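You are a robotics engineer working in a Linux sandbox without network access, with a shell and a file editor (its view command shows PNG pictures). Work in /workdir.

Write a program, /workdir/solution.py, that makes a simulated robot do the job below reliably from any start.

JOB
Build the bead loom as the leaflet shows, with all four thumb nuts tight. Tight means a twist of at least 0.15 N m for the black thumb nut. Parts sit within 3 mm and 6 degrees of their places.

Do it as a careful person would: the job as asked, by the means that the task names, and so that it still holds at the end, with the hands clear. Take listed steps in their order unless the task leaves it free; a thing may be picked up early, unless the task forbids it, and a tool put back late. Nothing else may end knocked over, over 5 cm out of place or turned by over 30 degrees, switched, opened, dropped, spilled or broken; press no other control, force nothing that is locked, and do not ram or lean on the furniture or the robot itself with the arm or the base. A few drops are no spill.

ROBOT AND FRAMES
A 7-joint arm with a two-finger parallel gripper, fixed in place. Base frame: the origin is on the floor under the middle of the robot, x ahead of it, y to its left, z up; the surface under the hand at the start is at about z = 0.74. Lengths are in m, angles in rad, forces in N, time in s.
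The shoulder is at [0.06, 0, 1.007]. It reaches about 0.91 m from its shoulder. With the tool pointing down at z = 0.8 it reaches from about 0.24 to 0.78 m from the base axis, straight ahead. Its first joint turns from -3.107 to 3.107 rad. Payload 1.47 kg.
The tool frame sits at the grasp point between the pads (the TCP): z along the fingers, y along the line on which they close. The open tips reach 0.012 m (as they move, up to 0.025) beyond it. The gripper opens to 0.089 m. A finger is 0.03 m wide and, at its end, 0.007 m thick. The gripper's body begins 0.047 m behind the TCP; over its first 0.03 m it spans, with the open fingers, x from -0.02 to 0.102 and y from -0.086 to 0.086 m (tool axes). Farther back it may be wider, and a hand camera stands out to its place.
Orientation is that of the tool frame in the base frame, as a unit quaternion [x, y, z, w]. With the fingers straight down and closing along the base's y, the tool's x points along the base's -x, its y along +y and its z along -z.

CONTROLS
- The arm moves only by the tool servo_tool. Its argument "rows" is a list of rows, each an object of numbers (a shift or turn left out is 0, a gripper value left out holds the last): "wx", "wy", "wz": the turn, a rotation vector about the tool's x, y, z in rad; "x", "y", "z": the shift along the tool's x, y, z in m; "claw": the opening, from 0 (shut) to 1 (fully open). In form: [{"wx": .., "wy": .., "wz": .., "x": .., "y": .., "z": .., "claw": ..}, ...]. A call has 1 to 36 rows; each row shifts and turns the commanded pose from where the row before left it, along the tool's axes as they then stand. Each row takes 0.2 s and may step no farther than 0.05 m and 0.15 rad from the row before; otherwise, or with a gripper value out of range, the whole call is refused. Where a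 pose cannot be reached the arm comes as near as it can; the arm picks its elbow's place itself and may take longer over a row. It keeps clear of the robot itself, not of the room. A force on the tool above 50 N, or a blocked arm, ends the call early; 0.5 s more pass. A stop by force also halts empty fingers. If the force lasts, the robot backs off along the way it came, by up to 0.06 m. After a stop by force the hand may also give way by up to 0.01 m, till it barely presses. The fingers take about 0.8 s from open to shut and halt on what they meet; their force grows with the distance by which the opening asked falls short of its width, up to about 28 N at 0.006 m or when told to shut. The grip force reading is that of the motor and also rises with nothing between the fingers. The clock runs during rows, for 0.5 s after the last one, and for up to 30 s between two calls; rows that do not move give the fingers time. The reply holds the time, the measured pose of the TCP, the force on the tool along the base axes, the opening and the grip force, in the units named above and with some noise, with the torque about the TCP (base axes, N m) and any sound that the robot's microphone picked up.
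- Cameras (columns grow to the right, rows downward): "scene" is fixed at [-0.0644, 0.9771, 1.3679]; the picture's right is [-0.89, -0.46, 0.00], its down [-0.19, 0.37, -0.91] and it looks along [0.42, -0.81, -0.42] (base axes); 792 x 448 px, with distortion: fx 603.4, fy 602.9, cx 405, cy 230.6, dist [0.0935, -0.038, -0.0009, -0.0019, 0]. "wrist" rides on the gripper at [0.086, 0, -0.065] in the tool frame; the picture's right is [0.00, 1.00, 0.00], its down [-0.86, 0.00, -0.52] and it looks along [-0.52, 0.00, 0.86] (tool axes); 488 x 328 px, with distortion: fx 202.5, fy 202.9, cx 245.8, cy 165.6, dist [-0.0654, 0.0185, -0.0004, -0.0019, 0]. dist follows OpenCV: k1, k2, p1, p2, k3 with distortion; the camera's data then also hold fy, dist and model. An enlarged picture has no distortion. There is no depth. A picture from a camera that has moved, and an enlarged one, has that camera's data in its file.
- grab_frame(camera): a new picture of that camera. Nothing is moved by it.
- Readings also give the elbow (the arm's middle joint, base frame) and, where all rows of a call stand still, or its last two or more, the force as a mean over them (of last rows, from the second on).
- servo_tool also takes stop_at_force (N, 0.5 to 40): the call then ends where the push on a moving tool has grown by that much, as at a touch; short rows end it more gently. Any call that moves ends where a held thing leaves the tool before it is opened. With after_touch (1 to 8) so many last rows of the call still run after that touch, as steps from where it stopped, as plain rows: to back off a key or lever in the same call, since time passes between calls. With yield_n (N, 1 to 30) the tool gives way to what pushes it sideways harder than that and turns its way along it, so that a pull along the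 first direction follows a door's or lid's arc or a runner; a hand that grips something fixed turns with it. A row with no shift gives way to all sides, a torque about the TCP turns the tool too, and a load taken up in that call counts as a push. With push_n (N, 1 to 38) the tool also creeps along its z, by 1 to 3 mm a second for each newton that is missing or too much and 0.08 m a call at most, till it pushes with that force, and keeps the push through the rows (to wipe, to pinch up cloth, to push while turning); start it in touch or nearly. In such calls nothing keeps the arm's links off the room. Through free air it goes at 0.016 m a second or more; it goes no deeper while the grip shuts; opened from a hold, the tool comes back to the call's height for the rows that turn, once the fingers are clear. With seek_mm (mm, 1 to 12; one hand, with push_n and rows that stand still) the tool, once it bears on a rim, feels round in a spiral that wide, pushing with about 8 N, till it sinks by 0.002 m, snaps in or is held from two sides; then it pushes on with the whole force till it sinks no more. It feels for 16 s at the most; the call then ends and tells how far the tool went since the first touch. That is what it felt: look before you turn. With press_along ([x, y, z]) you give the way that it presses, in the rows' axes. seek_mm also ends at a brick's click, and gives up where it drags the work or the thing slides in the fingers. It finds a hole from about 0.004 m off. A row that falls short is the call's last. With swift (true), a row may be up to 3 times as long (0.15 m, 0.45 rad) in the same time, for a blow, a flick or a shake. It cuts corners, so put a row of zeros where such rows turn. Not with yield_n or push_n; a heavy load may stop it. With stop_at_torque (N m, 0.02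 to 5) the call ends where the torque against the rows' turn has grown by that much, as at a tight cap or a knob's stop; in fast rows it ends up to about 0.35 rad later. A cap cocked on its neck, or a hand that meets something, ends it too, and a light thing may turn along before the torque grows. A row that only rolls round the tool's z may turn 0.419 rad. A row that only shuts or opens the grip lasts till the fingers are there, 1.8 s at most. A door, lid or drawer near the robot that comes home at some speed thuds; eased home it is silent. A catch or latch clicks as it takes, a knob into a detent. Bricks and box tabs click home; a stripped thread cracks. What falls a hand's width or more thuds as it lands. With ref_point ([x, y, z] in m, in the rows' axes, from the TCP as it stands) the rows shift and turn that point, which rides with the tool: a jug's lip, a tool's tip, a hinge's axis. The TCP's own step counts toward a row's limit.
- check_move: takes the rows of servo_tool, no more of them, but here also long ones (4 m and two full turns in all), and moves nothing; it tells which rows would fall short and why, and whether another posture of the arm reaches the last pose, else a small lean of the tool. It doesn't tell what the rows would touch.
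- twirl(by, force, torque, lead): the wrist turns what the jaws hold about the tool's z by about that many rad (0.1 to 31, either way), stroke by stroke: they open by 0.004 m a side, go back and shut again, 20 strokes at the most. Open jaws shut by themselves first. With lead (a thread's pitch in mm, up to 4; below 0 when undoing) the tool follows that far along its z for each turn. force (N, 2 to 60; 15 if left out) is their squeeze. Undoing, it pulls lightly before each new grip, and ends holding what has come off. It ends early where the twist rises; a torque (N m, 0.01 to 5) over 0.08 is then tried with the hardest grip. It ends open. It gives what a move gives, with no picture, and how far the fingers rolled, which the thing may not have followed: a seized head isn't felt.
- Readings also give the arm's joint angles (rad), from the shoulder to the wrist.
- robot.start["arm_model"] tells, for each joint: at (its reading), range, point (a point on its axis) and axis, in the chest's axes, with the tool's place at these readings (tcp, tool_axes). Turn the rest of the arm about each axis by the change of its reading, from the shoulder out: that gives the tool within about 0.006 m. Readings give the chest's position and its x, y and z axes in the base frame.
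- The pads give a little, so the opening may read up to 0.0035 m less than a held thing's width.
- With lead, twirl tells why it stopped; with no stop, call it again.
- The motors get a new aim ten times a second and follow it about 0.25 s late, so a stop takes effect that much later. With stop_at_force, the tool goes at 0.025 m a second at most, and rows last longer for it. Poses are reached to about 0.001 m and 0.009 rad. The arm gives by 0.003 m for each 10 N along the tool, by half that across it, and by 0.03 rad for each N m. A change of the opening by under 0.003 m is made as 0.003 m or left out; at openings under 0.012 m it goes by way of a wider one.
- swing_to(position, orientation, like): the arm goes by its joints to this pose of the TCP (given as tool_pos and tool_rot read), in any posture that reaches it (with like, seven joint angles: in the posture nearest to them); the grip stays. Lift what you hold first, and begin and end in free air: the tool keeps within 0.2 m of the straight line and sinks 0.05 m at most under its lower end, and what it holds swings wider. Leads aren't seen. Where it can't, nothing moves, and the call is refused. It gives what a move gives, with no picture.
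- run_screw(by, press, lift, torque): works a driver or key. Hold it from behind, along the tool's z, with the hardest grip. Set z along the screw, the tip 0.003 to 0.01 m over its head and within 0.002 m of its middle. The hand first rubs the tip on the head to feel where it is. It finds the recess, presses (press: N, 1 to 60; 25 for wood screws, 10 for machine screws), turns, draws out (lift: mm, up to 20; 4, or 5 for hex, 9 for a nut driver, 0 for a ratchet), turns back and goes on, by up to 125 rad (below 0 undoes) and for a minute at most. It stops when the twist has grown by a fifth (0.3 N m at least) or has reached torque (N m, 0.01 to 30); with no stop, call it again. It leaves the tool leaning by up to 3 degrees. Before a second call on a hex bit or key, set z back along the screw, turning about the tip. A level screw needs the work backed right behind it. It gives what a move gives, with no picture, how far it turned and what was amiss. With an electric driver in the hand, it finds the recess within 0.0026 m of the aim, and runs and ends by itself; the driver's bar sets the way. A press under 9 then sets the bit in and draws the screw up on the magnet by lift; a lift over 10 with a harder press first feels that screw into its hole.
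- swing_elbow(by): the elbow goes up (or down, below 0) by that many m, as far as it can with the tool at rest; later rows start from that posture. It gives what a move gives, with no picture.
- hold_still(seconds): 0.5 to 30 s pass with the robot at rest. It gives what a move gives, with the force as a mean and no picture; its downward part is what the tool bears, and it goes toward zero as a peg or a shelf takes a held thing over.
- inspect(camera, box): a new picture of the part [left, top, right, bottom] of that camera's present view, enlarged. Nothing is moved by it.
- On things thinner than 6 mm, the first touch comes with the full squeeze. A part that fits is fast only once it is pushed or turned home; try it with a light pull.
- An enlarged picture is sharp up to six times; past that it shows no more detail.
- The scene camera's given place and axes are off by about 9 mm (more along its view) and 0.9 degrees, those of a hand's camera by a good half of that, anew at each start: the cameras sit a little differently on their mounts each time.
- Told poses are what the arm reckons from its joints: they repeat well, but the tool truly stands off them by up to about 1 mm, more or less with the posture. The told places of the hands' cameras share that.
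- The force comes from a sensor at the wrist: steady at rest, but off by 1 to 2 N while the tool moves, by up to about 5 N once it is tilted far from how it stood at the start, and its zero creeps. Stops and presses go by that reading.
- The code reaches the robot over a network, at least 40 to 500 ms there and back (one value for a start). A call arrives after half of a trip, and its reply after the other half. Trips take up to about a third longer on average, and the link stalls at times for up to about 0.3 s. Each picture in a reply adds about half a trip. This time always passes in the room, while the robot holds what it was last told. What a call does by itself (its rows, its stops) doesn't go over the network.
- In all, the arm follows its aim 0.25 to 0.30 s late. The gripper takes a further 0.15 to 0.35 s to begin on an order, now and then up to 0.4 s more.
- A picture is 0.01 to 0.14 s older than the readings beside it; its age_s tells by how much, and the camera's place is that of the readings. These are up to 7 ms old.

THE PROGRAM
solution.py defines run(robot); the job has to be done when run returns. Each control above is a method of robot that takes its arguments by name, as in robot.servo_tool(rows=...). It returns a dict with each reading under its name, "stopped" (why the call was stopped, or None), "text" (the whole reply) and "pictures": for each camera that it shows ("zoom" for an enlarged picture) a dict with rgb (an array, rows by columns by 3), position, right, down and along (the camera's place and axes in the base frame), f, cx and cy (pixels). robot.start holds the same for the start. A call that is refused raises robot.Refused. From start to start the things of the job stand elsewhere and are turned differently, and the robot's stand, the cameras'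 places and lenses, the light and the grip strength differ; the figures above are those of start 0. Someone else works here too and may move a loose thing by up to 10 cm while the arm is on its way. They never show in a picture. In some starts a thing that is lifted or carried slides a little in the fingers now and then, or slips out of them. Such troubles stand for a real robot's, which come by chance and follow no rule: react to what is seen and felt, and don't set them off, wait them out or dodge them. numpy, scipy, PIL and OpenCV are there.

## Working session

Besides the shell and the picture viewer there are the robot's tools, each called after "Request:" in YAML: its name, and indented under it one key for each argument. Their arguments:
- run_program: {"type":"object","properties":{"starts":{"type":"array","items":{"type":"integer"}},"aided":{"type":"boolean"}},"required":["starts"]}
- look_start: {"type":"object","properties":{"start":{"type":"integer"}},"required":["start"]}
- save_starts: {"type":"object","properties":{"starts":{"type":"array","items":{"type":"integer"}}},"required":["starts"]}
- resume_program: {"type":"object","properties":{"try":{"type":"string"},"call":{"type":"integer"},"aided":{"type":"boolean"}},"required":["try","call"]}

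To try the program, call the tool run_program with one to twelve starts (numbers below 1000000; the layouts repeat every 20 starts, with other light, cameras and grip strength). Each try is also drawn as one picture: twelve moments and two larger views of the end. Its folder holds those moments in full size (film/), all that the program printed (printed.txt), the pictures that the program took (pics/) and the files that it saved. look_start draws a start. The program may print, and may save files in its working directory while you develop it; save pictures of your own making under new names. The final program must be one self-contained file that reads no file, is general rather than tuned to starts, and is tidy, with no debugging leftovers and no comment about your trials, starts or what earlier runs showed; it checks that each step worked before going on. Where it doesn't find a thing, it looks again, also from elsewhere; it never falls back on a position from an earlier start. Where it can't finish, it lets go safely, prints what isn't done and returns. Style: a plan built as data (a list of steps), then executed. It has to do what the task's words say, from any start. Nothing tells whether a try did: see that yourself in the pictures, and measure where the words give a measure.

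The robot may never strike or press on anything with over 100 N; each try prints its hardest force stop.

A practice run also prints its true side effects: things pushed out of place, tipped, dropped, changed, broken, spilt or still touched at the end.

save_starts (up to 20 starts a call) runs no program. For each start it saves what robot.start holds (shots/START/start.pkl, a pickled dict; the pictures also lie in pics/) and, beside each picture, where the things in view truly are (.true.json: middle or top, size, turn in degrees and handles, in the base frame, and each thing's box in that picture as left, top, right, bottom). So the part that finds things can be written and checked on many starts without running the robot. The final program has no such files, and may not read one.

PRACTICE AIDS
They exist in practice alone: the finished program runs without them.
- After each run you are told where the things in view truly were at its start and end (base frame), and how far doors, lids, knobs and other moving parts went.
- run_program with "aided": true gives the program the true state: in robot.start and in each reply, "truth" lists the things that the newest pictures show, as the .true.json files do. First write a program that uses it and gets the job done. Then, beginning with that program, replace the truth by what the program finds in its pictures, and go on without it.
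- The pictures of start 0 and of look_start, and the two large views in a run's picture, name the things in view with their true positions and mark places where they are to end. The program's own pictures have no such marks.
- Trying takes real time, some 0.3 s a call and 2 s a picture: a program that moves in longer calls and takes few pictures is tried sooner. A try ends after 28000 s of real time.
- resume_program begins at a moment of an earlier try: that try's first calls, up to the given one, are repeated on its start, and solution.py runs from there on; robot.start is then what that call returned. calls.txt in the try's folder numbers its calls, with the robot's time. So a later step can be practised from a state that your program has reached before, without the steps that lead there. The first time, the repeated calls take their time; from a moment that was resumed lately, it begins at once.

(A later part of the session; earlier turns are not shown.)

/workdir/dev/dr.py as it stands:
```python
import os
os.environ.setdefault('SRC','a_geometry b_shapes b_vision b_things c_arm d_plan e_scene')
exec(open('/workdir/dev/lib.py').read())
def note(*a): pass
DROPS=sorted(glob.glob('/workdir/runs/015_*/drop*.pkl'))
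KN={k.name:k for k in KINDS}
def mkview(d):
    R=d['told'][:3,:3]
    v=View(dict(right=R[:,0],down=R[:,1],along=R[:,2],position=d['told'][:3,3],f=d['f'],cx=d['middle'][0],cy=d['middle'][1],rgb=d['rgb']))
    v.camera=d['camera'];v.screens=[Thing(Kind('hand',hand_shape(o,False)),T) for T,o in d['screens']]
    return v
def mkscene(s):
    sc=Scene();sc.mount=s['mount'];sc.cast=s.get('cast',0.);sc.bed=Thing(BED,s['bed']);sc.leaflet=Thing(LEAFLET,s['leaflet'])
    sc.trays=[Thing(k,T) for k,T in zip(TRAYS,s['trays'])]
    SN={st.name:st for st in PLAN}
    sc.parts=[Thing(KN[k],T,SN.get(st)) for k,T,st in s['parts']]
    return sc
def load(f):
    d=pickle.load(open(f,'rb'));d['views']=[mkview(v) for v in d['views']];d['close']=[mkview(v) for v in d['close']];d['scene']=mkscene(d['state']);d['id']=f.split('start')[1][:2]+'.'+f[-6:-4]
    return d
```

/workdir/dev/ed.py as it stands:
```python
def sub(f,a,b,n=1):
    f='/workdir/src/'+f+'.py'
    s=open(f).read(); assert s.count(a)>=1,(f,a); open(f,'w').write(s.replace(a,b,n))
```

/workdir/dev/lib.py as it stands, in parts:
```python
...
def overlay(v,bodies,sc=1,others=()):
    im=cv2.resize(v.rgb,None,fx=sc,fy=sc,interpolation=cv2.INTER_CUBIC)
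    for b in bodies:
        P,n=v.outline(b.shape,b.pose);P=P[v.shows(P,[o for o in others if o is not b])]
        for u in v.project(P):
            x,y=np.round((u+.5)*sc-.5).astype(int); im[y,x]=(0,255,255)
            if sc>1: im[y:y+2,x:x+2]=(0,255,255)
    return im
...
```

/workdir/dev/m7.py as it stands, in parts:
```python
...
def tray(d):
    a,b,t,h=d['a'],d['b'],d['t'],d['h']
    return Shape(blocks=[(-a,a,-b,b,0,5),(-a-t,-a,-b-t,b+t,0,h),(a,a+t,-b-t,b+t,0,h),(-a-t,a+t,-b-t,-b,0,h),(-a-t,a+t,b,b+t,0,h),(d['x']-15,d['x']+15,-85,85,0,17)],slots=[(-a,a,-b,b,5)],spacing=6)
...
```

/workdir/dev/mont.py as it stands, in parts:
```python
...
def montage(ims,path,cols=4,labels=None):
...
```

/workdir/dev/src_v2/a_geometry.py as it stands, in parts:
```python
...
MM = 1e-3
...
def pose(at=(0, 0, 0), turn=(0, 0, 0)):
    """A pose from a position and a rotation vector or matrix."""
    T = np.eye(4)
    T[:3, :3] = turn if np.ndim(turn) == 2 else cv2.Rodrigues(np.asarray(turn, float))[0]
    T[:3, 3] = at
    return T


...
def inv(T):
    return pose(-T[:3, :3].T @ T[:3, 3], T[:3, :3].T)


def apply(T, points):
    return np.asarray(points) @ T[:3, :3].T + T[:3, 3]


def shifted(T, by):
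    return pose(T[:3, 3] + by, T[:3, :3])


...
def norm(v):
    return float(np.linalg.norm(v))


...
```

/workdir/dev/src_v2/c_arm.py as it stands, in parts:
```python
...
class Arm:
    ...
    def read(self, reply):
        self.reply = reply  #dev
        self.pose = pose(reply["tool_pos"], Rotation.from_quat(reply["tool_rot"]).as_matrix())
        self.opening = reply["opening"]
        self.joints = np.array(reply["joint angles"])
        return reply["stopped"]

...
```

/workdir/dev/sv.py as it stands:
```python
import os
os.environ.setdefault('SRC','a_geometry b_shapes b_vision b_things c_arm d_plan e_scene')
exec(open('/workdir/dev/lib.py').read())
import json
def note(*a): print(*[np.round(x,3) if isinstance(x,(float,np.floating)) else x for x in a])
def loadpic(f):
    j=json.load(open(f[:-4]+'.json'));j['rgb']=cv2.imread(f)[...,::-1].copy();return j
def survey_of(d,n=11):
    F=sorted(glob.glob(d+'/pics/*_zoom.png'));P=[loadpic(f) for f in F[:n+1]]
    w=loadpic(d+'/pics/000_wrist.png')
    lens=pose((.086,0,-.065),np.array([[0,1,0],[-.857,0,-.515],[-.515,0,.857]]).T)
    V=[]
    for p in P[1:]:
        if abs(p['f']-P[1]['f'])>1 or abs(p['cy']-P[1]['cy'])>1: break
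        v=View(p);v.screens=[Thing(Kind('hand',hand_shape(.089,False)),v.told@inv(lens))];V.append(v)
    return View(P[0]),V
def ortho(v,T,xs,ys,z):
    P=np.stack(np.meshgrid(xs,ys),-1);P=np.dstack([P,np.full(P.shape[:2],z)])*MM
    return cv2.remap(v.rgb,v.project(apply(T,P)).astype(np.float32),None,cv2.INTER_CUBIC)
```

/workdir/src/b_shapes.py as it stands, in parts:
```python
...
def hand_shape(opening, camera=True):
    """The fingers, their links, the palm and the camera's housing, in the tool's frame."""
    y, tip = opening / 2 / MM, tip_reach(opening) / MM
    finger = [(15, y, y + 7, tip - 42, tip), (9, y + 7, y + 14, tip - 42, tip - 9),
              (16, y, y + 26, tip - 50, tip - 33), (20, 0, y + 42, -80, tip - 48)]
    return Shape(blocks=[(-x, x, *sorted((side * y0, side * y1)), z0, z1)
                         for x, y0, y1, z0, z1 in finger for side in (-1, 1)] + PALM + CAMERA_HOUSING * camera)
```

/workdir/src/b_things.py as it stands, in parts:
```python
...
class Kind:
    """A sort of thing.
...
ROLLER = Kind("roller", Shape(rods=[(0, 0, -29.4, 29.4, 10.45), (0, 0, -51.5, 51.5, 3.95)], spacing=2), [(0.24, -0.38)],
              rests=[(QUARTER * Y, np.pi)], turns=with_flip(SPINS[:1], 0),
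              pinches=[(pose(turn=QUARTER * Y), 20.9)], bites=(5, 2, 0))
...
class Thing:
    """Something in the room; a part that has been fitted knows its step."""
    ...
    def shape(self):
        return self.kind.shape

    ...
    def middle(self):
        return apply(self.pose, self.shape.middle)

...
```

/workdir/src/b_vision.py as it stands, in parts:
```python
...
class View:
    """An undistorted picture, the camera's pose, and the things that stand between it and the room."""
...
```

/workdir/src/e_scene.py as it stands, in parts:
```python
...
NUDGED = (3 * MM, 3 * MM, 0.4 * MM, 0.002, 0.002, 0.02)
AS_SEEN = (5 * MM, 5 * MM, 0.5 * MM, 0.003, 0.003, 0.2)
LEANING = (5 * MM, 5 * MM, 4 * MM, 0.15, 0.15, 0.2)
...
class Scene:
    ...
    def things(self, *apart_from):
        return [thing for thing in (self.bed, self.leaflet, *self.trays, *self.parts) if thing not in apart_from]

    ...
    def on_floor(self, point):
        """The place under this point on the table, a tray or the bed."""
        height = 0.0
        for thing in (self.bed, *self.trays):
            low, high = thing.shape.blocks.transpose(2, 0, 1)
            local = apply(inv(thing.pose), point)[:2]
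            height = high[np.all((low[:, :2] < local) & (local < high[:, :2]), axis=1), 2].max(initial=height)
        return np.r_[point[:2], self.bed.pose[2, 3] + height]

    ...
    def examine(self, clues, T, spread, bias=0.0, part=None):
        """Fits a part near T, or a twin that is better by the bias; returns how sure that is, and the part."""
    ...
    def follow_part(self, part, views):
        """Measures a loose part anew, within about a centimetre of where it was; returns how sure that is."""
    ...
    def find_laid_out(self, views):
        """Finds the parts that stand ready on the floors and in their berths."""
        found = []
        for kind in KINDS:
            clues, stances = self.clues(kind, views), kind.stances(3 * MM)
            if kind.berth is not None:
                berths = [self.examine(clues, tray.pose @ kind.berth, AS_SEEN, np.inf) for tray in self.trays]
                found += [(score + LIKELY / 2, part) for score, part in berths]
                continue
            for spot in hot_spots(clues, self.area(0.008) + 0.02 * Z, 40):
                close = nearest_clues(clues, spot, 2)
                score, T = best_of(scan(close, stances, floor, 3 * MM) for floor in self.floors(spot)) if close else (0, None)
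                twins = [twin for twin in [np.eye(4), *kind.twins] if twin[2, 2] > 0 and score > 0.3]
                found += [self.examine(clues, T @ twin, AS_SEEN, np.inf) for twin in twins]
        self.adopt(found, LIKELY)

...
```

View /workdir/pics/c.png

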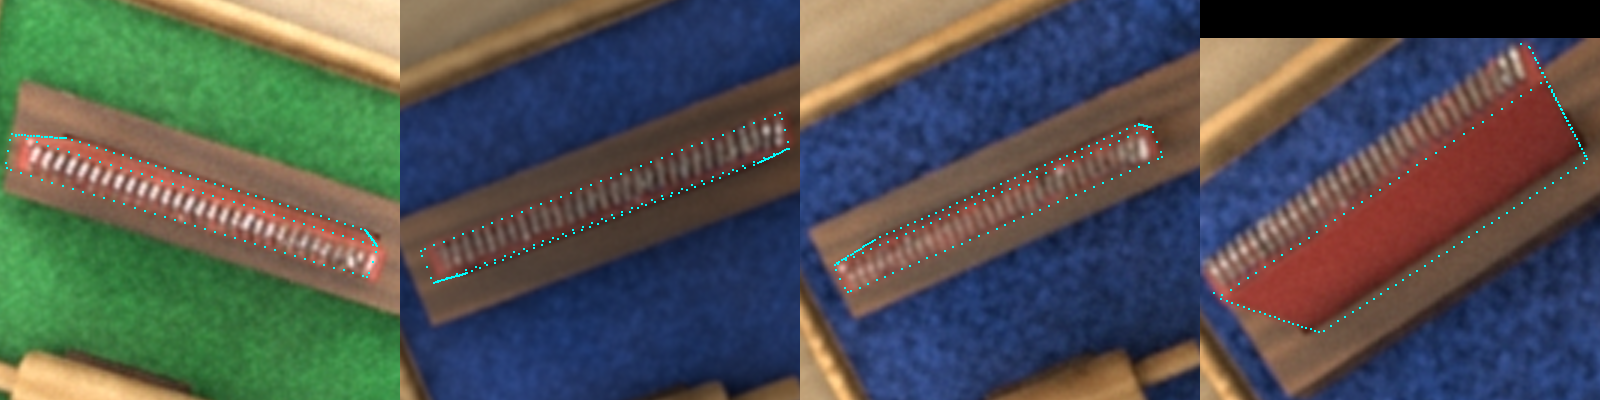

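```bash
cd /workdir; cat > /tmp/e.py <<'E'
exec(open('/workdir/dev/ed.py').read())
sub('e_scene','''            low, high = thing.shape.blocks.transpose(2, 0, 1)
            local = apply(inv(thing.pose), point)[:2]
            height = high[np.all((low[:, :2] < local) & (local < high[:, :2]), axis=1), 2].max(initial=height)
''','''            x, y, _ = apply(inv(thing.pose), point)
            for (x0, x1), (y0, y1), (_, top) in thing.shape.blocks:
                if x0 < x < x1 and y0 < y < y1 and min(x1 - x0, y1 - y0) > 0.02:
                    height = max(height, top)
''')
sub('e_scene','''"""The place under this point on the table, a tray or the bed."""''','''"""The place under this point on the table, a tray's felt, a holder or the bed."""''')
sub('e_scene','''                berths = [self.examine(clues, tray.pose @ kind.berth, AS_SEEN, np.inf) for tray in self.trays]
                found += [(score + LIKELY / 2, part) for score, part in berths]
''','''                berths = [self.examine(clues, tray.pose @ kind.berth, IN_PLACE, np.inf) for tray in self.trays]
                found += [(score + LIKELY / 2, part) for score, part in berths]
''')
sub('e_scene','''AS_SEEN = ''','''IN_PLACE = (0.5 * MM, 0.5 * MM, 0.4 * MM, 0.003, 0.003, 0.01)
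AS_SEEN = ''')
E
python /tmp/e.py; cat > dev/d13.py <<'E'
exec(open('/workdir/dev/sv.py').read())
exec(open('/workdir/dev/dr.py').read().split("DROPS=")[1].split('\n',1)[1])
def note(*a): pass
lens=pose((.086,0,-.065),np.array([[0,1,0],[-.857,0,-.515],[-.515,0,.857]]).T)
def truths(k):
    T=[]
    for f in glob.glob(f'/workdir/shots/{k%20}/pics/*.true.json'):
        j=json.load(open(f));T+=j if isinstance(j,list) else j.get('things',[])
    return T
R={};ims=[];lab=[]
for d in sorted(glob.glob('/workdir/runs/014_start*')+glob.glob('/workdir/runs/013_start*')):
    sc=mkscene(pickle.load(open(d+'/state.pkl','rb')));T=truths(int(d[-2:]));todo=list(sc.parts)
    for f in sorted(glob.glob(d+'/pics/*_zoom.json'),key=lambda f:int(os.path.basename(f).split('_')[0]))[11:]:
        j=json.load(open(f))
        if abs(j['position'][2]-1.36)<.1: continue
        tool=pose(j['position'],np.array([j['right'],j['down'],j['along']]).T)@inv(lens)
        for p in todo:
            if norm((tool[:3,3]-p.middle)[:2])<.013 and tool[2,3]<.9:
                todo.remove(p)
                if len(sys.argv)>1 and p.kind.name[:4] not in sys.argv: break
                w=p.kind.pinches[0][1]*MM
                v=View(loadpic(f[:-5]+'.png'),sc.mount,sc.cast,[Thing(Kind('h',hand_shape(round(w+.014,3),False)),tool)])
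                t=min(T,key=lambda t:norm(np.array(t['centre'])-p.middle));before=p.pose
                if p.kind is ROLLER: p.pose=shifted(p.pose,(.7555-p.middle[2])*Z)
                s=sc.follow_part(p,[v]);e=(p.middle-t['centre'])/MM
                R.setdefault(p.kind.name,[]).append((s,*e))
                if s<.25 or 2.5<norm(e)<15 or abs(p.pose[2,2]-before[2,2])>.5: print(d[-2:],p.kind.name,'%.2f'%s,np.round(e,1));ims.append(overlay(v,[p],1,sc.things()));lab.append(d[-2:]+' %.2f'%s)
                break
for k,r in R.items():
    r=np.array(r);r2=r[np.abs(r[:,1:]).max(1)<15];print(k,len(r),'score',np.percentile(r[:,0],[0,10,50]),'err',r2[:,1:].mean(0),r2[:,1:].std(0))
if ims: montage(ims[:16],'/workdir/pics/c.png',4,lab)
E
python dev/d13.py
```

```text
52 pin 0.46 [-0.9 -2.3 -0.6]
53 pin 0.30 [-1.3 -2.2 -0.1]
55 comb 0.34 [ 0.3 -2.8  2.8]
55 comb 0.23 [-0.2 -1.2  0.4]
56 comb 0.33 [ 1.7  6.6 11.8]
57 comb 0.23 [-0.  -1.1  0.8]
58 comb 0.15 [-0.3  0.2  0.5]
59 comb 0.26 [-2.   2.1  0.8]
post 80 score [0.464 0.659 0.775] err [-0.156 -0.142 -0.006] [0.719 0.75  0.306]
roller 36 score [0.425 0.499 0.564] err [-0.047 -0.137  0.507] [0.844 0.938 0.021]
thumb nut 39 score [0.52  0.568 0.632] err [-0.05  -0.295 -0.365] [0.6   0.744 0.286]
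comb 11 score [0.145 0.23  0.306] err [-0.051  0.466  1.5  ] [0.905 2.375 3.399]
pin 12 score [0.259 0.27  0.325] err [-0.622 -0.74  -0.298] [0.74  1.014 0.305]
reel 8 score [0.571 0.574 0.659] err [-0.261 -0.199 -0.215] [0.569 0.821 0.311]
```

View /workdir/pics/c.png

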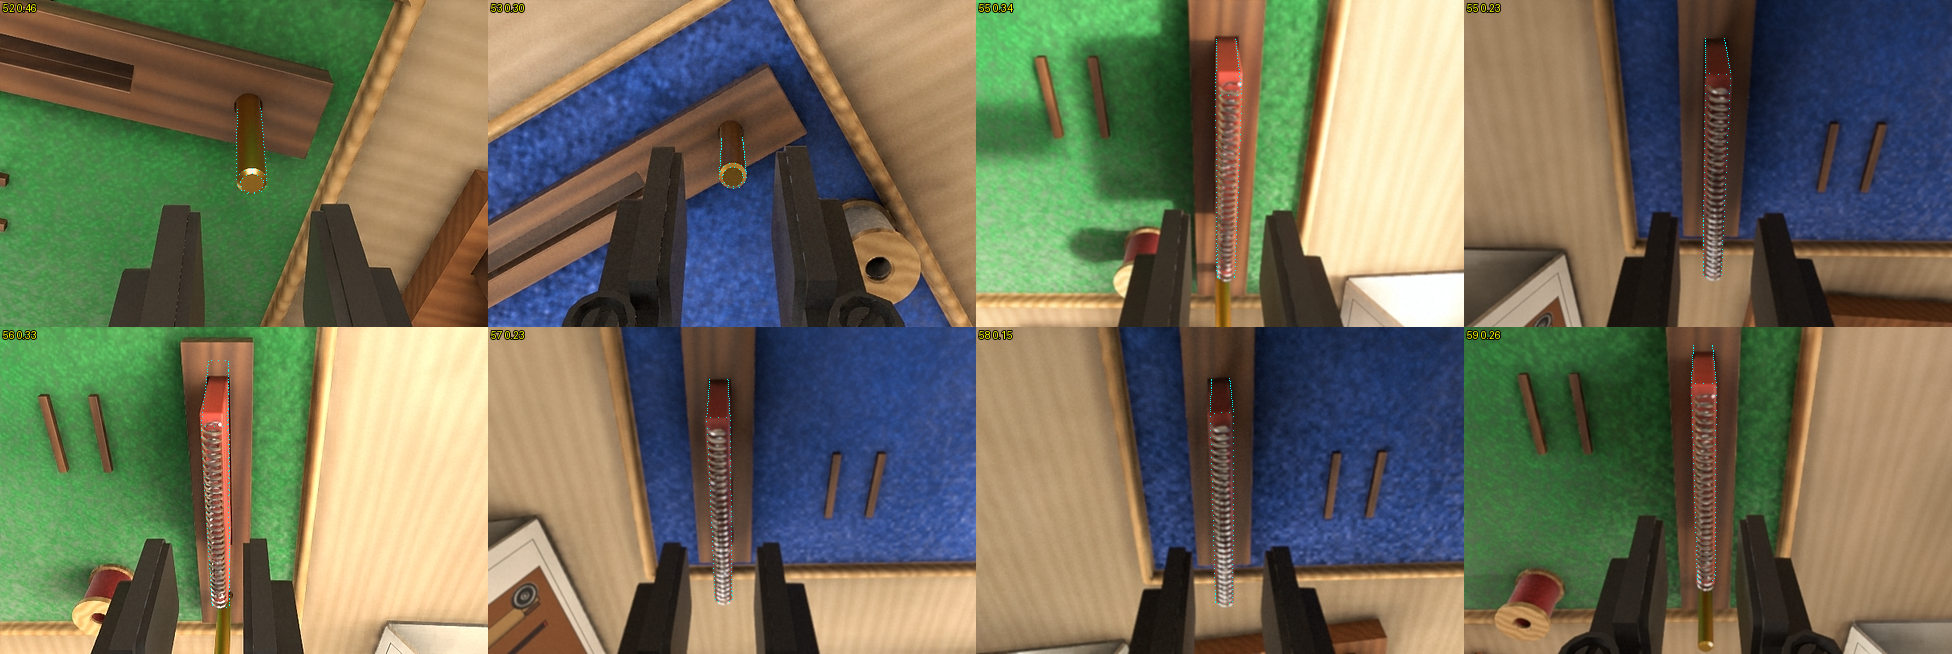

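```bash
cd /workdir && ls && wc -l src/* && cat build.sh && cat src/a_geometry.py src/b_shapes.py
```

```text
build.sh
dev
pics
runs
shots
solution.py
src
start0
   70 src/a_geometry.py
  150 src/b_shapes.py
  155 src/b_things.py
  254 src/b_vision.py
  143 src/c_arm.py
  177 src/d_plan.py
  334 src/e_scene.py
  183 src/f_work.py
  293 src/g_job.py
 1759 total
#!/bin/bash
# build.sh [dev|final] [extra files]
cd /workdir
SRC="src/a_geometry.py src/b_shapes.py src/b_vision.py src/b_things.py src/c_arm.py src/d_plan.py src/e_scene.py src/f_work.py src/g_job.py"
if [ "$1" = final ]; then cat $SRC | grep -v '#dev$' > solution.py; else shift; cat $SRC dev/hooks.py "$@" > solution.py; fi
python -c "compile(open('/workdir/solution.py').read(),'s','exec')" && wc -l solution.py
"""Builds the bead loom: posts, rollers, thumb nuts, combs, pins and reels, as the leaflet orders them."""
import contextlib
import itertools
from dataclasses import dataclass, field
from functools import cache, cached_property

import cv2
import numpy as np
from scipy.spatial.transform import Rotation

MM = 1e-3
X, Y, Z = np.eye(3)


# ---------------------------------------------------------------- poses (4 x 4 matrices)

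def pose(at=(0, 0, 0), turn=(0, 0, 0)):
    """A pose from a position and a rotation vector or matrix."""
    T = np.eye(4)
    T[:3, :3] = turn if np.ndim(turn) == 2 else cv2.Rodrigues(np.asarray(turn, float))[0]
    T[:3, 3] = at
    return T


def flat(x, y, z, yaw=0.0):
    return pose((x, y, z), (0, 0, yaw))


def inv(T):
    return pose(-T[:3, :3].T @ T[:3, 3], T[:3, :3].T)


def apply(T, points):
    return np.asarray(points) @ T[:3, :3].T + T[:3, 3]


def shifted(T, by):
    return pose(T[:3, 3] + by, T[:3, :3])


def rotvec(T):
    return Rotation.from_matrix(T[:3, :3]).as_rotvec()


def yaw_of(T):
    return np.arctan2(T[1, 0], T[0, 0])


def wrap(angle):
    return (angle + np.pi) % (2 * np.pi) - np.pi


def unit(v):
    return v / (np.linalg.norm(v, axis=-1, keepdims=True) + 1e-12)


def norm(v):
    return float(np.linalg.norm(v))


def turn_between(a, b):
    """The shortest rotation vector that takes direction a to direction b."""
    axis = np.cross(a, b)
    return unit(axis) * np.arctan2(norm(axis), np.dot(a, b))


def grid(radius, step):
    """Level offsets on a square grid, the nearest first."""
    steps = np.arange(-round(radius / step), round(radius / step) + 1) * step
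    return np.array(sorted(((x, y, 0) for x in steps for y in steps), key=lambda offset: np.hypot(*offset[:2])))


# ---------------------------------------------------------------- shapes

def spaced(low, high, spacing):
    count = max(2, round((high - low) / spacing))
    return low + (np.arange(count) + 0.5) * (high - low) / count


def circle(radius, spacing):
    """Evenly spread directions round the z axis."""
    angles = spaced(0, 2 * np.pi, min(spacing / radius, 0.5))
    return np.c_[np.cos(angles), np.sin(angles), 0 * angles]


class Shape:
    """A union of solids in a thing's own frame, with its edges and skin. Given in mm, kept in m.

    blocks: (x0, x1, y0, y1, z0, z1); rods: (x, y, z0, z1, radius);
    coils: blocks that are wire wound round y and have no clear edges; holes: (x, y, z, radius) and
    slots: (x0, x1, y0, y1, z), which are mouths in level faces.
    """

    def __init__(self, blocks=(), rods=(), coils=(), holes=(), slots=(), spacing=2.5):
        self.blocks = np.reshape([*blocks, *coils], (-1, 3, 2)) * MM
        self.sharp, self.coils = np.split(self.blocks, [len(blocks)])
        self.rods = np.reshape(rods, (-1, 5)) * MM
        self.holes = np.reshape(holes, (-1, 4)) * MM
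        self.slots = np.reshape(slots, (-1, 5)) * MM
        self.spacing = spacing * MM

    def gap(self, points):
        """The signed distance of each point from the shape."""
        low, high = self.blocks[..., 0], self.blocks[..., 1]
        beyond = np.maximum(low - points[:, None], points[:, None] - high)
        x, y, z0, z1, radius = self.rods.T
        aside = np.hypot(points[:, :1] - x, points[:, 1:2] - y) - radius
        past = np.stack([aside, np.maximum(z0 - points[:, 2:], points[:, 2:] - z1)], -1)
        gaps = [np.linalg.norm(np.maximum(d, 0), axis=-1) + np.minimum(d.max(-1), 0) for d in (beyond, past)]
        return np.hstack(gaps).min(1)

    def hides(self, points, eye, margin=-0.15 * MM):
        """Which points have this shape, grown by margin, between them and the eye."""
        rays = eye - points
        rays[abs(rays) < 1e-9] = 1e-9
        hidden = np.zeros(len(points), bool)
        for low, high in self.blocks.transpose(0, 2, 1):
            a, b = (low - margin - points) / rays, (high + margin - points) / rays
            hidden |= np.minimum(np.maximum(a, b).min(1), 1) > np.maximum(np.minimum(a, b).max(1), 0)
        for x, y, z0, z1, radius in self.rods:
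            offsets = points[:, :2] - (x, y)
            square, along = (rays[:, :2] ** 2).sum(1), (offsets * rays[:, :2]).sum(1)
            chord = np.sqrt(np.maximum(along ** 2 - square * ((offsets ** 2).sum(1) - (radius + margin) ** 2), 0))
            a, b = (z0 - margin - points[:, 2]) / rays[:, 2], (z1 + margin - points[:, 2]) / rays[:, 2]
            enter = np.maximum((-along - chord) / square, np.minimum(a, b))
            leave = np.minimum((-along + chord) / square, np.maximum(a, b))
            hidden |= np.minimum(leave, 1) > np.maximum(enter, 0)
        return hidden

    def box_edges(self, box, axes):
        for axis in axes:
            others = [i for i in range(3) if i != axis]
            for corner in set(itertools.product(*box[others])):
                steps = spaced(*box[axis], self.spacing)
                points = np.zeros((len(steps), 3))
                points[:, axis], points[:, others] = steps, corner
                yield points, *(np.tile(np.eye(3)[i], (len(steps), 1)) for i in (axis, *others))

    def ring_edge(self, x, y, z, radius):
        out = circle(radius, self.spacing)
        return (x, y, z) + radius * out, np.cross(Z, out), out, np.tile(Z, (len(out), 1))

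    @cached_property
    def edges(self):
        """Points on the outer creases and on the mouths, with their tangents."""
        creases = [edge for box in self.sharp for edge in self.box_edges(box, range(3))]
        creases += [self.ring_edge(x, y, z, radius) for x, y, *ends, radius in self.rods for z in ends]
        points, tangents, a, b = map(np.vstack, zip(*creases))
        filled = sum(self.gap(points + 0.1 * MM * (i * a + j * b)) < 0 for i in (-1, 1) for j in (-1, 1))
        mouths = [self.ring_edge(*hole) for hole in self.holes]
        for *outline, z in self.slots:
            mouths += self.box_edges(np.reshape([*outline, z, z], (3, 2)), range(2))
        return (np.vstack([points[filled == 1], *(mouth[0] for mouth in mouths)]),
                np.vstack([tangents[filled == 1], *(mouth[1] for mouth in mouths)]))

    def outline(self, eye):
        """The edges and the rods' flanks that are seen from the eye."""
        points, tangents = [self.edges[0]], [self.edges[1]]
        for x, y, z0, z1, radius in self.rods:
            bearing = np.arctan2(eye[1] - y, eye[0] - x)
            half = np.arccos(min(1, radius / np.hypot(eye[0] - x, eye[1] - y)))
            heights = spaced(z0, z1, min(self.spacing, 2.5 * MM))[:, None]
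            for angle in (bearing - half, bearing + half):
                points.append((x + radius * np.cos(angle), y + radius * np.sin(angle), 0) + heights * Z)
                tangents.append(np.tile(Z, (len(heights), 1)))
        points, tangents = np.vstack(points), np.vstack(tangents)
        seen = ~self.hides(points, eye)
        return points[seen], tangents[seen]

    @cached_property
    def skin(self):
        """Points spread over the surface."""
        faces = []
        for box in self.blocks:
            steps = [np.linspace(*ends, len(spaced(*ends, 1.5 * self.spacing)) + 1) for ends in box]
            faces.append(np.stack(np.meshgrid(*steps), -1).reshape(-1, 3))
        for x, y, z0, z1, radius in self.rods:
            for r in np.arange(radius, 0, -1.5 * self.spacing):
                for z in np.linspace(z0, z1, len(spaced(z0, z1, 1.5 * self.spacing)) + 1):
                    faces.append((x, y, z) + r * circle(r, 1.5 * self.spacing))
        points = np.vstack(faces)
        return points[self.gap(points) > -1e-6]

    @cached_property
    def corners(self):
        return np.array([corner for box in self.blocks for corner in itertools.product(*box)])

    @cached_property
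    def middle(self):
        return (self.skin.min(0) + self.skin.max(0)) / 2

    @cached_property
    def radius(self):
        return np.linalg.norm(self.skin - self.middle, axis=1).max()

    @cached_property
    def core(self):
        """A few points inside the first solid."""
        x, y, z0, z1, radius = self.rods[0] if len(self.rods) else np.zeros(5)
        box = self.blocks[0] if len(self.blocks) else [(x - radius, x + radius), (y - radius, y + radius), (z0, z1)]
        return np.array(list(itertools.product(*(np.linspace(*ends, 5)[1:-1] for ends in box))))


def tip_reach(opening):
    """How far the fingertips stand beyond the TCP."""
    return np.sqrt(0.055 ** 2 - (opening / 2 - 0.009) ** 2) - 0.030


PALM = [(-45, 45, -60, 60, -300, -77), (-72, -45, -20, 20, -130, -85)]
CAMERA_HOUSING = [(45, 106, -18, 18, -120, -45)]


@cache
def hand_shape(opening, camera=True):
    """The fingers, their links, the palm and the camera's housing, in the tool's frame."""
    y, tip = opening / 2 / MM, tip_reach(opening) / MM
    finger = [(15, y, y + 7, tip - 42, tip), (9, y + 7, y + 14, tip - 42, tip - 9),
              (16, y, y + 26, tip - 50, tip - 33), (20, 0, y + 42, -80, tip - 48)]
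    return Shape(blocks=[(-x, x, *sorted((side * y0, side * y1)), z0, z1)
                         for x, y0, y1, z0, z1 in finger for side in (-1, 1)] + PALM + CAMERA_HOUSING * camera)
```

```bash
cd /workdir && cat src/b_vision.py
```

```text
# ---------------------------------------------------------------- pictures

UNTOLD = 0.3


class View:
    """An undistorted picture, the camera's pose, and the things that stand between it and the room."""

    def __init__(self, picture, mount=np.eye(4), cast=0.0, screens=()):
        axes = np.array([picture["right"], picture["down"], picture["along"]]).T
        self.told = pose(picture["position"], Rotation.from_matrix(axes).as_matrix())
        self.camera = self.told @ mount
        self.focal, self.middle = picture["f"], np.array([picture["cx"], picture["cy"]])
        self.rgb, self.cast, self.screens = picture["rgb"], cast, screens
        self.size = np.array(self.rgb.shape[1::-1])
        self.image = cv2.GaussianBlur(np.sqrt(self.rgb.astype(np.float32) + 20), (0, 0), 0.8)

    @property
    def eye(self):
        return self.camera[:3, 3]

    @property
    def hue(self):
        """Red and blue over green, as logarithms, less the camera's colour cast."""
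        logs = 2 * np.log(self.image)
        return logs[..., [0, 2]] - logs[..., 1:2] - self.cast

    def tint(self, kind):
        """How well each pixel's hue suits this kind of thing (0 to 1)."""
        return np.exp(-0.5 * ((self.hue[:, :, None] - kind.hues) ** 2).sum(-1).min(-1) / kind.hue_spread ** 2)

    @cached_property
    def edginess(self):
        """For each of eight directions, how clear an edge lies across it at each pixel (0 to 1)."""
        smooth = cv2.GaussianBlur(self.image, (0, 0), 0.7)
        dy, dx = np.gradient(smooth, axis=(0, 1)) / np.linalg.norm(smooth, axis=2, keepdims=True)
        a, b = (cv2.GaussianBlur(square.sum(2), (0, 0), 1.2) for square in (dx * dx - dy * dy, 2 * dx * dy))
        power = np.hypot(a, b) + 1e-9
        maps = [np.maximum(a * np.cos(turn) + b * np.sin(turn), 0) / power for turn in np.arange(8) * np.pi / 4]
        return np.array([m ** 2 * power / (power + 0.015 ** 2) for m in maps])

    def covered(self, things, floor):
        """Which pixels show the hand or one of these things, rather than a floor at this height."""
        columns, rows = np.meshgrid(*(np.arange(1.5, length, 4) for length in self.size))
        rays = np.c_[(np.c_[columns.ravel(), rows.ravel()] - self.middle) / self.focal, np.ones(rows.size)] @ self.camera[:3, :3].T
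        points = self.eye + rays * ((floor - self.eye[2]) / np.minimum(rays[:, 2], -0.05))[:, None]
        hidden = ~self.shows(points, things, margin=MM).reshape(rows.shape)
        return cv2.resize(hidden.astype(np.float32), tuple(self.size)) > 0.2

    def project(self, points):
        x, y, depth = self.camera[:3, :3].T @ np.reshape(points - self.eye, (-1, 3)).T
        scale = self.focal / np.maximum(depth, 1e-3)
        return np.c_[x * scale + self.middle[0], y * scale + self.middle[1]].reshape(*np.shape(points)[:-1], 2)

    def pixels(self, points):
        """The rows and columns of these points, kept within the picture."""
        pixels = self.project(points) + 0.5
        return tuple(np.clip(pixels[..., i], 0, self.size[i] - 1).astype(int) for i in (1, 0))

    def frames(self, pixels):
        return np.all((pixels > 1) & (pixels < self.size - 2), axis=-1)

    def shows(self, points, others=(), margin=-MM):
        """Which points are in the picture and behind neither the hand nor the other things."""
        shown = self.frames(self.project(points))
        for thing, grown in [(s, 2 * MM) for s in self.screens] + [(o, margin) for o in others]:
            back = inv(thing.pose)
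            shown[shown] = ~thing.shape.hides(apply(back, points[shown]), apply(back, self.eye), grown)
        return shown

    def hues_at(self, points, others=()):
        return self.hue[self.pixels(points[self.shows(points, others)])]

    def outline(self, shape, T):
        """Points on the shape's visible edges, and the edges' normals in the picture."""
        points, tangents = shape.outline(apply(inv(T), self.eye))
        points = apply(T, points)
        along = unit(self.project(points + 1e-4 * tangents @ T[:3, :3].T) - self.project(points))
        return points, np.c_[-along[:, 1], along[:, 0]]

    def match(self, shape, T, reach, others):
        """Seeks the edges within reach pixels of where the pose T puts them. Offsets are nan where there is none."""
        points, normals = self.outline(shape, T)
        shown = self.shows(points, others)
        points, normals = points[shown], normals[shown]
        if not len(points):
            return points, normals, np.zeros(0)
        steps, along = np.arange(-reach - 2, reach + 3), np.c_[normals[:, 1], -normals[:, 0]]
        across = self.project(points)[:, None] + steps[:, None] * normals[:, None]
        profile = sum(cv2.remap(self.image, (across + side * along[:, None]).astype(np.float32), None,
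                                cv2.INTER_LINEAR, borderMode=cv2.BORDER_REPLICATE) for side in (-1.5, 0, 1.5))
        slope = (np.linalg.norm(profile[:, 2:] - profile[:, :-2], axis=2)
                 / np.linalg.norm(profile, axis=2).mean(1, keepdims=True))
        before, here, after = slope[:, :-2], slope[:, 1:-1], slope[:, 2:]
        merit = (here >= before) * (here > after) * here * np.exp(-0.5 * (steps[2:-2] / (0.6 * reach)) ** 2)
        best = np.arange(len(points)), merit.argmax(1)
        offsets = steps[2:-2][best[1]] + (0.5 * (before - after) / np.minimum(before - 2 * here + after, -1e-9))[best]
        return points, normals, np.where((merit[best] > 0) & (here[best] > 0.025), offsets, np.nan)

    def ripple(self, shape, T):
        """How strongly the brightness flickers along the shape's coils."""
        flicker = 0.0
        for (x0, x1), span, (_, top) in shape.coils:
            for x in (x0, x1):
                line = apply(T, [(x, y, top - 1.5 * MM) for y in spaced(*span, 1.3 * MM)])
                flicker = max(flicker, np.median(abs(np.diff(np.log(self.rgb[self.pixels(line)].sum(1) + 60.0), 2))))
        return flicker

    def gradients(self, points, normals):
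        """How many pixels each point moves along its normal for each metre that it moves in the room."""
        local = (points - self.eye) @ self.camera[:3, :3]
        inward = -(normals * local[:, :2]).sum(1) / local[:, 2]
        return np.c_[normals, inward] * (self.focal / local[:, 2:]) @ self.camera[:3, :3].T


def fit(shape, T, views, spread, others=(), reaches=(10, 6, 4, 3, 2), pivot=None, calibrate=False):
    """Draws the pose T onto the edges in the views; returns it and the share of its edges that were found.

    spread: how far T may be off along and about the axes of the pivot (by default upright, at the shape's middle).
    With calibrate, the camera's place on its mount is fitted too, and the views are corrected.
    """
    spread = np.r_[spread, [8 * MM] * 3 + [0.015] * 3 if calibrate else [1e-9] * 6]
    pivot = pose(apply(T, shape.middle)) if pivot is None else pivot
    axes, moved, share = pivot[:3, :3], np.zeros(12), 0.0
    for reach in reaches:
        rows, offsets = [np.zeros((0, 12))], [np.zeros(0)]
        for view in views:
            points, normals, found = view.match(shape, T, reach, others)
            pull, camera = view.gradients(points, normals), view.camera[:3, :3]
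            rows.append(np.hstack([pull @ axes, np.cross(points - pivot[:3, 3], pull) @ axes,
                                   -pull @ camera, -np.cross(points - view.eye, pull) @ camera]))
            offsets.append(found)
        rows, offsets = np.vstack(rows), np.concatenate(offsets)
        found = ~np.isnan(offsets)
        if found.sum() < 12:
            return T, 0.0
        leeway = np.maximum(1.0, 0.4 * MM * np.linalg.norm(rows[found, :3], axis=1))
        rows, offsets, step = rows[found] * spread, offsets[found], np.zeros(12)
        for scale in np.array([4, 2, 1.4, 1, 1]) * max(0.6, reach / 4):
            weighted = rows.T * min(1, 40 / len(rows)) ** 0.5 / (1 + ((offsets - rows @ step) / scale) ** 2)
            step = np.linalg.solve(weighted @ rows + np.eye(12), weighted @ offsets - moved)
        share = np.sum(abs(offsets - rows @ step) < leeway) / len(found)
        moved += step
        step *= spread
        T = pivot @ pose(step[:3], step[3:6]) @ inv(pivot) @ T
        if calibrate:
            for view in views:
                view.camera = view.camera @ pose(step[6:9], step[9:])
    return T, share


def refit(kind, T, views, spread, others, twins, bias=0.0):
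    """The best fit of a part or of one of these twins, which must be better by the bias, and its share of edges."""
    def merit(found):
        return found[1] + np.mean([view.ripple(kind.shape, found[0]) for view in views]) / 2

    own, *rivals = (fit(kind.shape, T @ twin, views, spread, others, (8, 5, 3, 2)) for twin in [np.eye(4), *twins])
    return max([own] + [rival for rival in rivals if merit(rival) > merit(own) + bias], key=merit)


def best_fit(shape, guesses, views, spread, others=(), pivot=None, enough=0.8):
    """The best of the fits from these guesses; the search ends at one that is good enough."""
    best = guesses[0], 0.0
    for guess in guesses:
        best = max(best, fit(shape, guess, views, spread, others, pivot=pivot), key=lambda found: found[1])
        if best[1] > enough:
            break
    return best


class Clues:
    """The signs of one kind of thing in a view, with nothing told where other things account for the picture.

    covers: things that hide what is behind them; grounds: things whose edges are no sign of anything else.
    """

    def __init__(self, view, kind, covers=(), grounds=()):
        self.view, self.kind = view, kind
        self.scale = view.focal * -view.camera[2, 2] / (view.eye[2] - TABLE)
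        self.hidden = view.covered(covers, TABLE)
        lines = self.hidden.astype(np.uint8)
        for thing in grounds:
            points, normals = view.outline(thing.shape, thing.pose)
            shown = view.frames(view.project(points))
            scales = view.focal / np.linalg.norm(points - view.eye, axis=1)
            for pixel, (x, y), scale in zip(view.project(points)[shown], normals[shown], scales[shown]):
                ends = np.round(pixel + np.outer(ENDS, (y, -x)) * thing.shape.spacing * scale / 2).astype(int)
                cv2.line(lines, *map(tuple, ends.tolist()), 1, round(3 + 2 * MM * scale))
        self.novel = view.edginess * (lines == 0)
        slack = np.ones((2 * max(1, round(MM * self.scale)) + 1,) * 2)
        self.edges = np.maximum([cv2.dilate(edges, slack) for edges in self.novel], np.float32(UNTOLD) * lines)
        self.tint = np.where(self.hidden, UNTOLD, view.tint(kind)).astype(np.float32)

    def heat(self, points):
        """How thick edges and the right hue lie round each point, whatever the thing's pose; nan where it is not seen."""
        tint, radius = self.tint * ~self.hidden, 0.45 * self.kind.shape.radius * self.scale
        edges = self.novel.max(0) ** 3 * cv2.dilate(cv2.GaussianBlur(tint, (0, 0), 1.5), np.ones((7, 7)))
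        heat = cv2.GaussianBlur(edges, (0, 0), radius) ** 0.5 * cv2.GaussianBlur(tint, (0, 0), radius / 2) ** 0.2
        pixels = self.view.pixels(points)
        return np.where(self.view.frames(self.view.project(points)) & ~self.hidden[pixels], heat[pixels], np.nan)

    def signs(self, T, shifts, turns):
        """The edges at points of the outline and the tints within it (rows), for each move of the pose T (columns)."""
        view, shape = self.view, self.kind.shape
        points, normals = view.outline(shape, T)
        shown = np.flatnonzero(view.frames(view.project(points)) & ~self.hidden[view.pixels(points)])
        if len(shown) < min(0.4 * len(points), 0.25 / shape.spacing):
            return np.full((12, len(shifts)), UNTOLD), np.full((3, len(shifts)), UNTOLD)
        shown = shown[::len(shown) // 70 + 1]
        direction = np.round(np.arctan2(normals[shown, 1], normals[shown, 0]) * 8 / np.pi).astype(int) % 8
        points = np.vstack([points[shown], apply(T, shape.core[::2])])[:, None]
        swings = 0 if turns is None else np.cross(turns, points - apply(T, shape.middle))
        rows, columns = view.pixels(points + shifts + swings)
        count = len(shown)
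        return self.edges[direction[:, None], rows[:count], columns[:count]], self.tint[rows[count:], columns[count:]]


def likeness(clues, T, shifts=np.zeros((1, 3)), turns=None):
    """How well the clues bear out the pose T, moved by each of the shifts and turned about its middle (0 to 1)."""
    edges, tints = map(np.vstack, zip(*(clue.signs(T, shifts, turns) for clue in clues)))
    return edges.mean(0) * (0.2 + 0.8 * np.sqrt(tints.mean(0)))


def hot_spots(clues, points, count):
    """The points round which the clues lie thickest in all views, well apart."""
    heats = np.array([clue.heat(points) for clue in clues])
    heat = np.nansum(heats, axis=0) / (np.isfinite(heats).sum(0) + 0.5)
    spots = []
    while len(spots) < count and heat.max() > 0:
        spots.append(points[heat.argmax()])
        heat[np.linalg.norm((points - spots[-1])[:, :2], axis=1) < 0.022] = 0
    return spots


def scan(clues, stances, spot, step):
    """The likeness and the pose of the best of the stances within six steps of the spot."""
    shifts, best = grid(6 * step, step), (0.0, shifted(stances[0], spot))
    for stance in stances:
        scores = likeness(clues, shifted(stance, spot), shifts)
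        if scores.max() > best[0]:
            best = scores.max(), shifted(stance, spot + shifts[scores.argmax()])
    return best


def settle(clues, T):
    """The likeness and the pose of the best fit round T, found by random moves that grow smaller."""
    moves = np.random.default_rng(0).normal(size=(7, 300, 6)) * (2 * MM, 2 * MM, 3 * MM, 0.1, 0.1, 0.06)
    for tries in moves * np.linspace(1.3, 0.25, 7)[:, None, None]:
        move = tries[np.argsort(-likeness(clues, T, tries[:, :3], tries[:, 3:]))[:6]].mean(0)
        middle = apply(T, clues[0].kind.shape.middle)
        T = pose(middle + move[:3], move[3:]) @ pose(-middle) @ T
    return likeness(clues, T)[0], T
```

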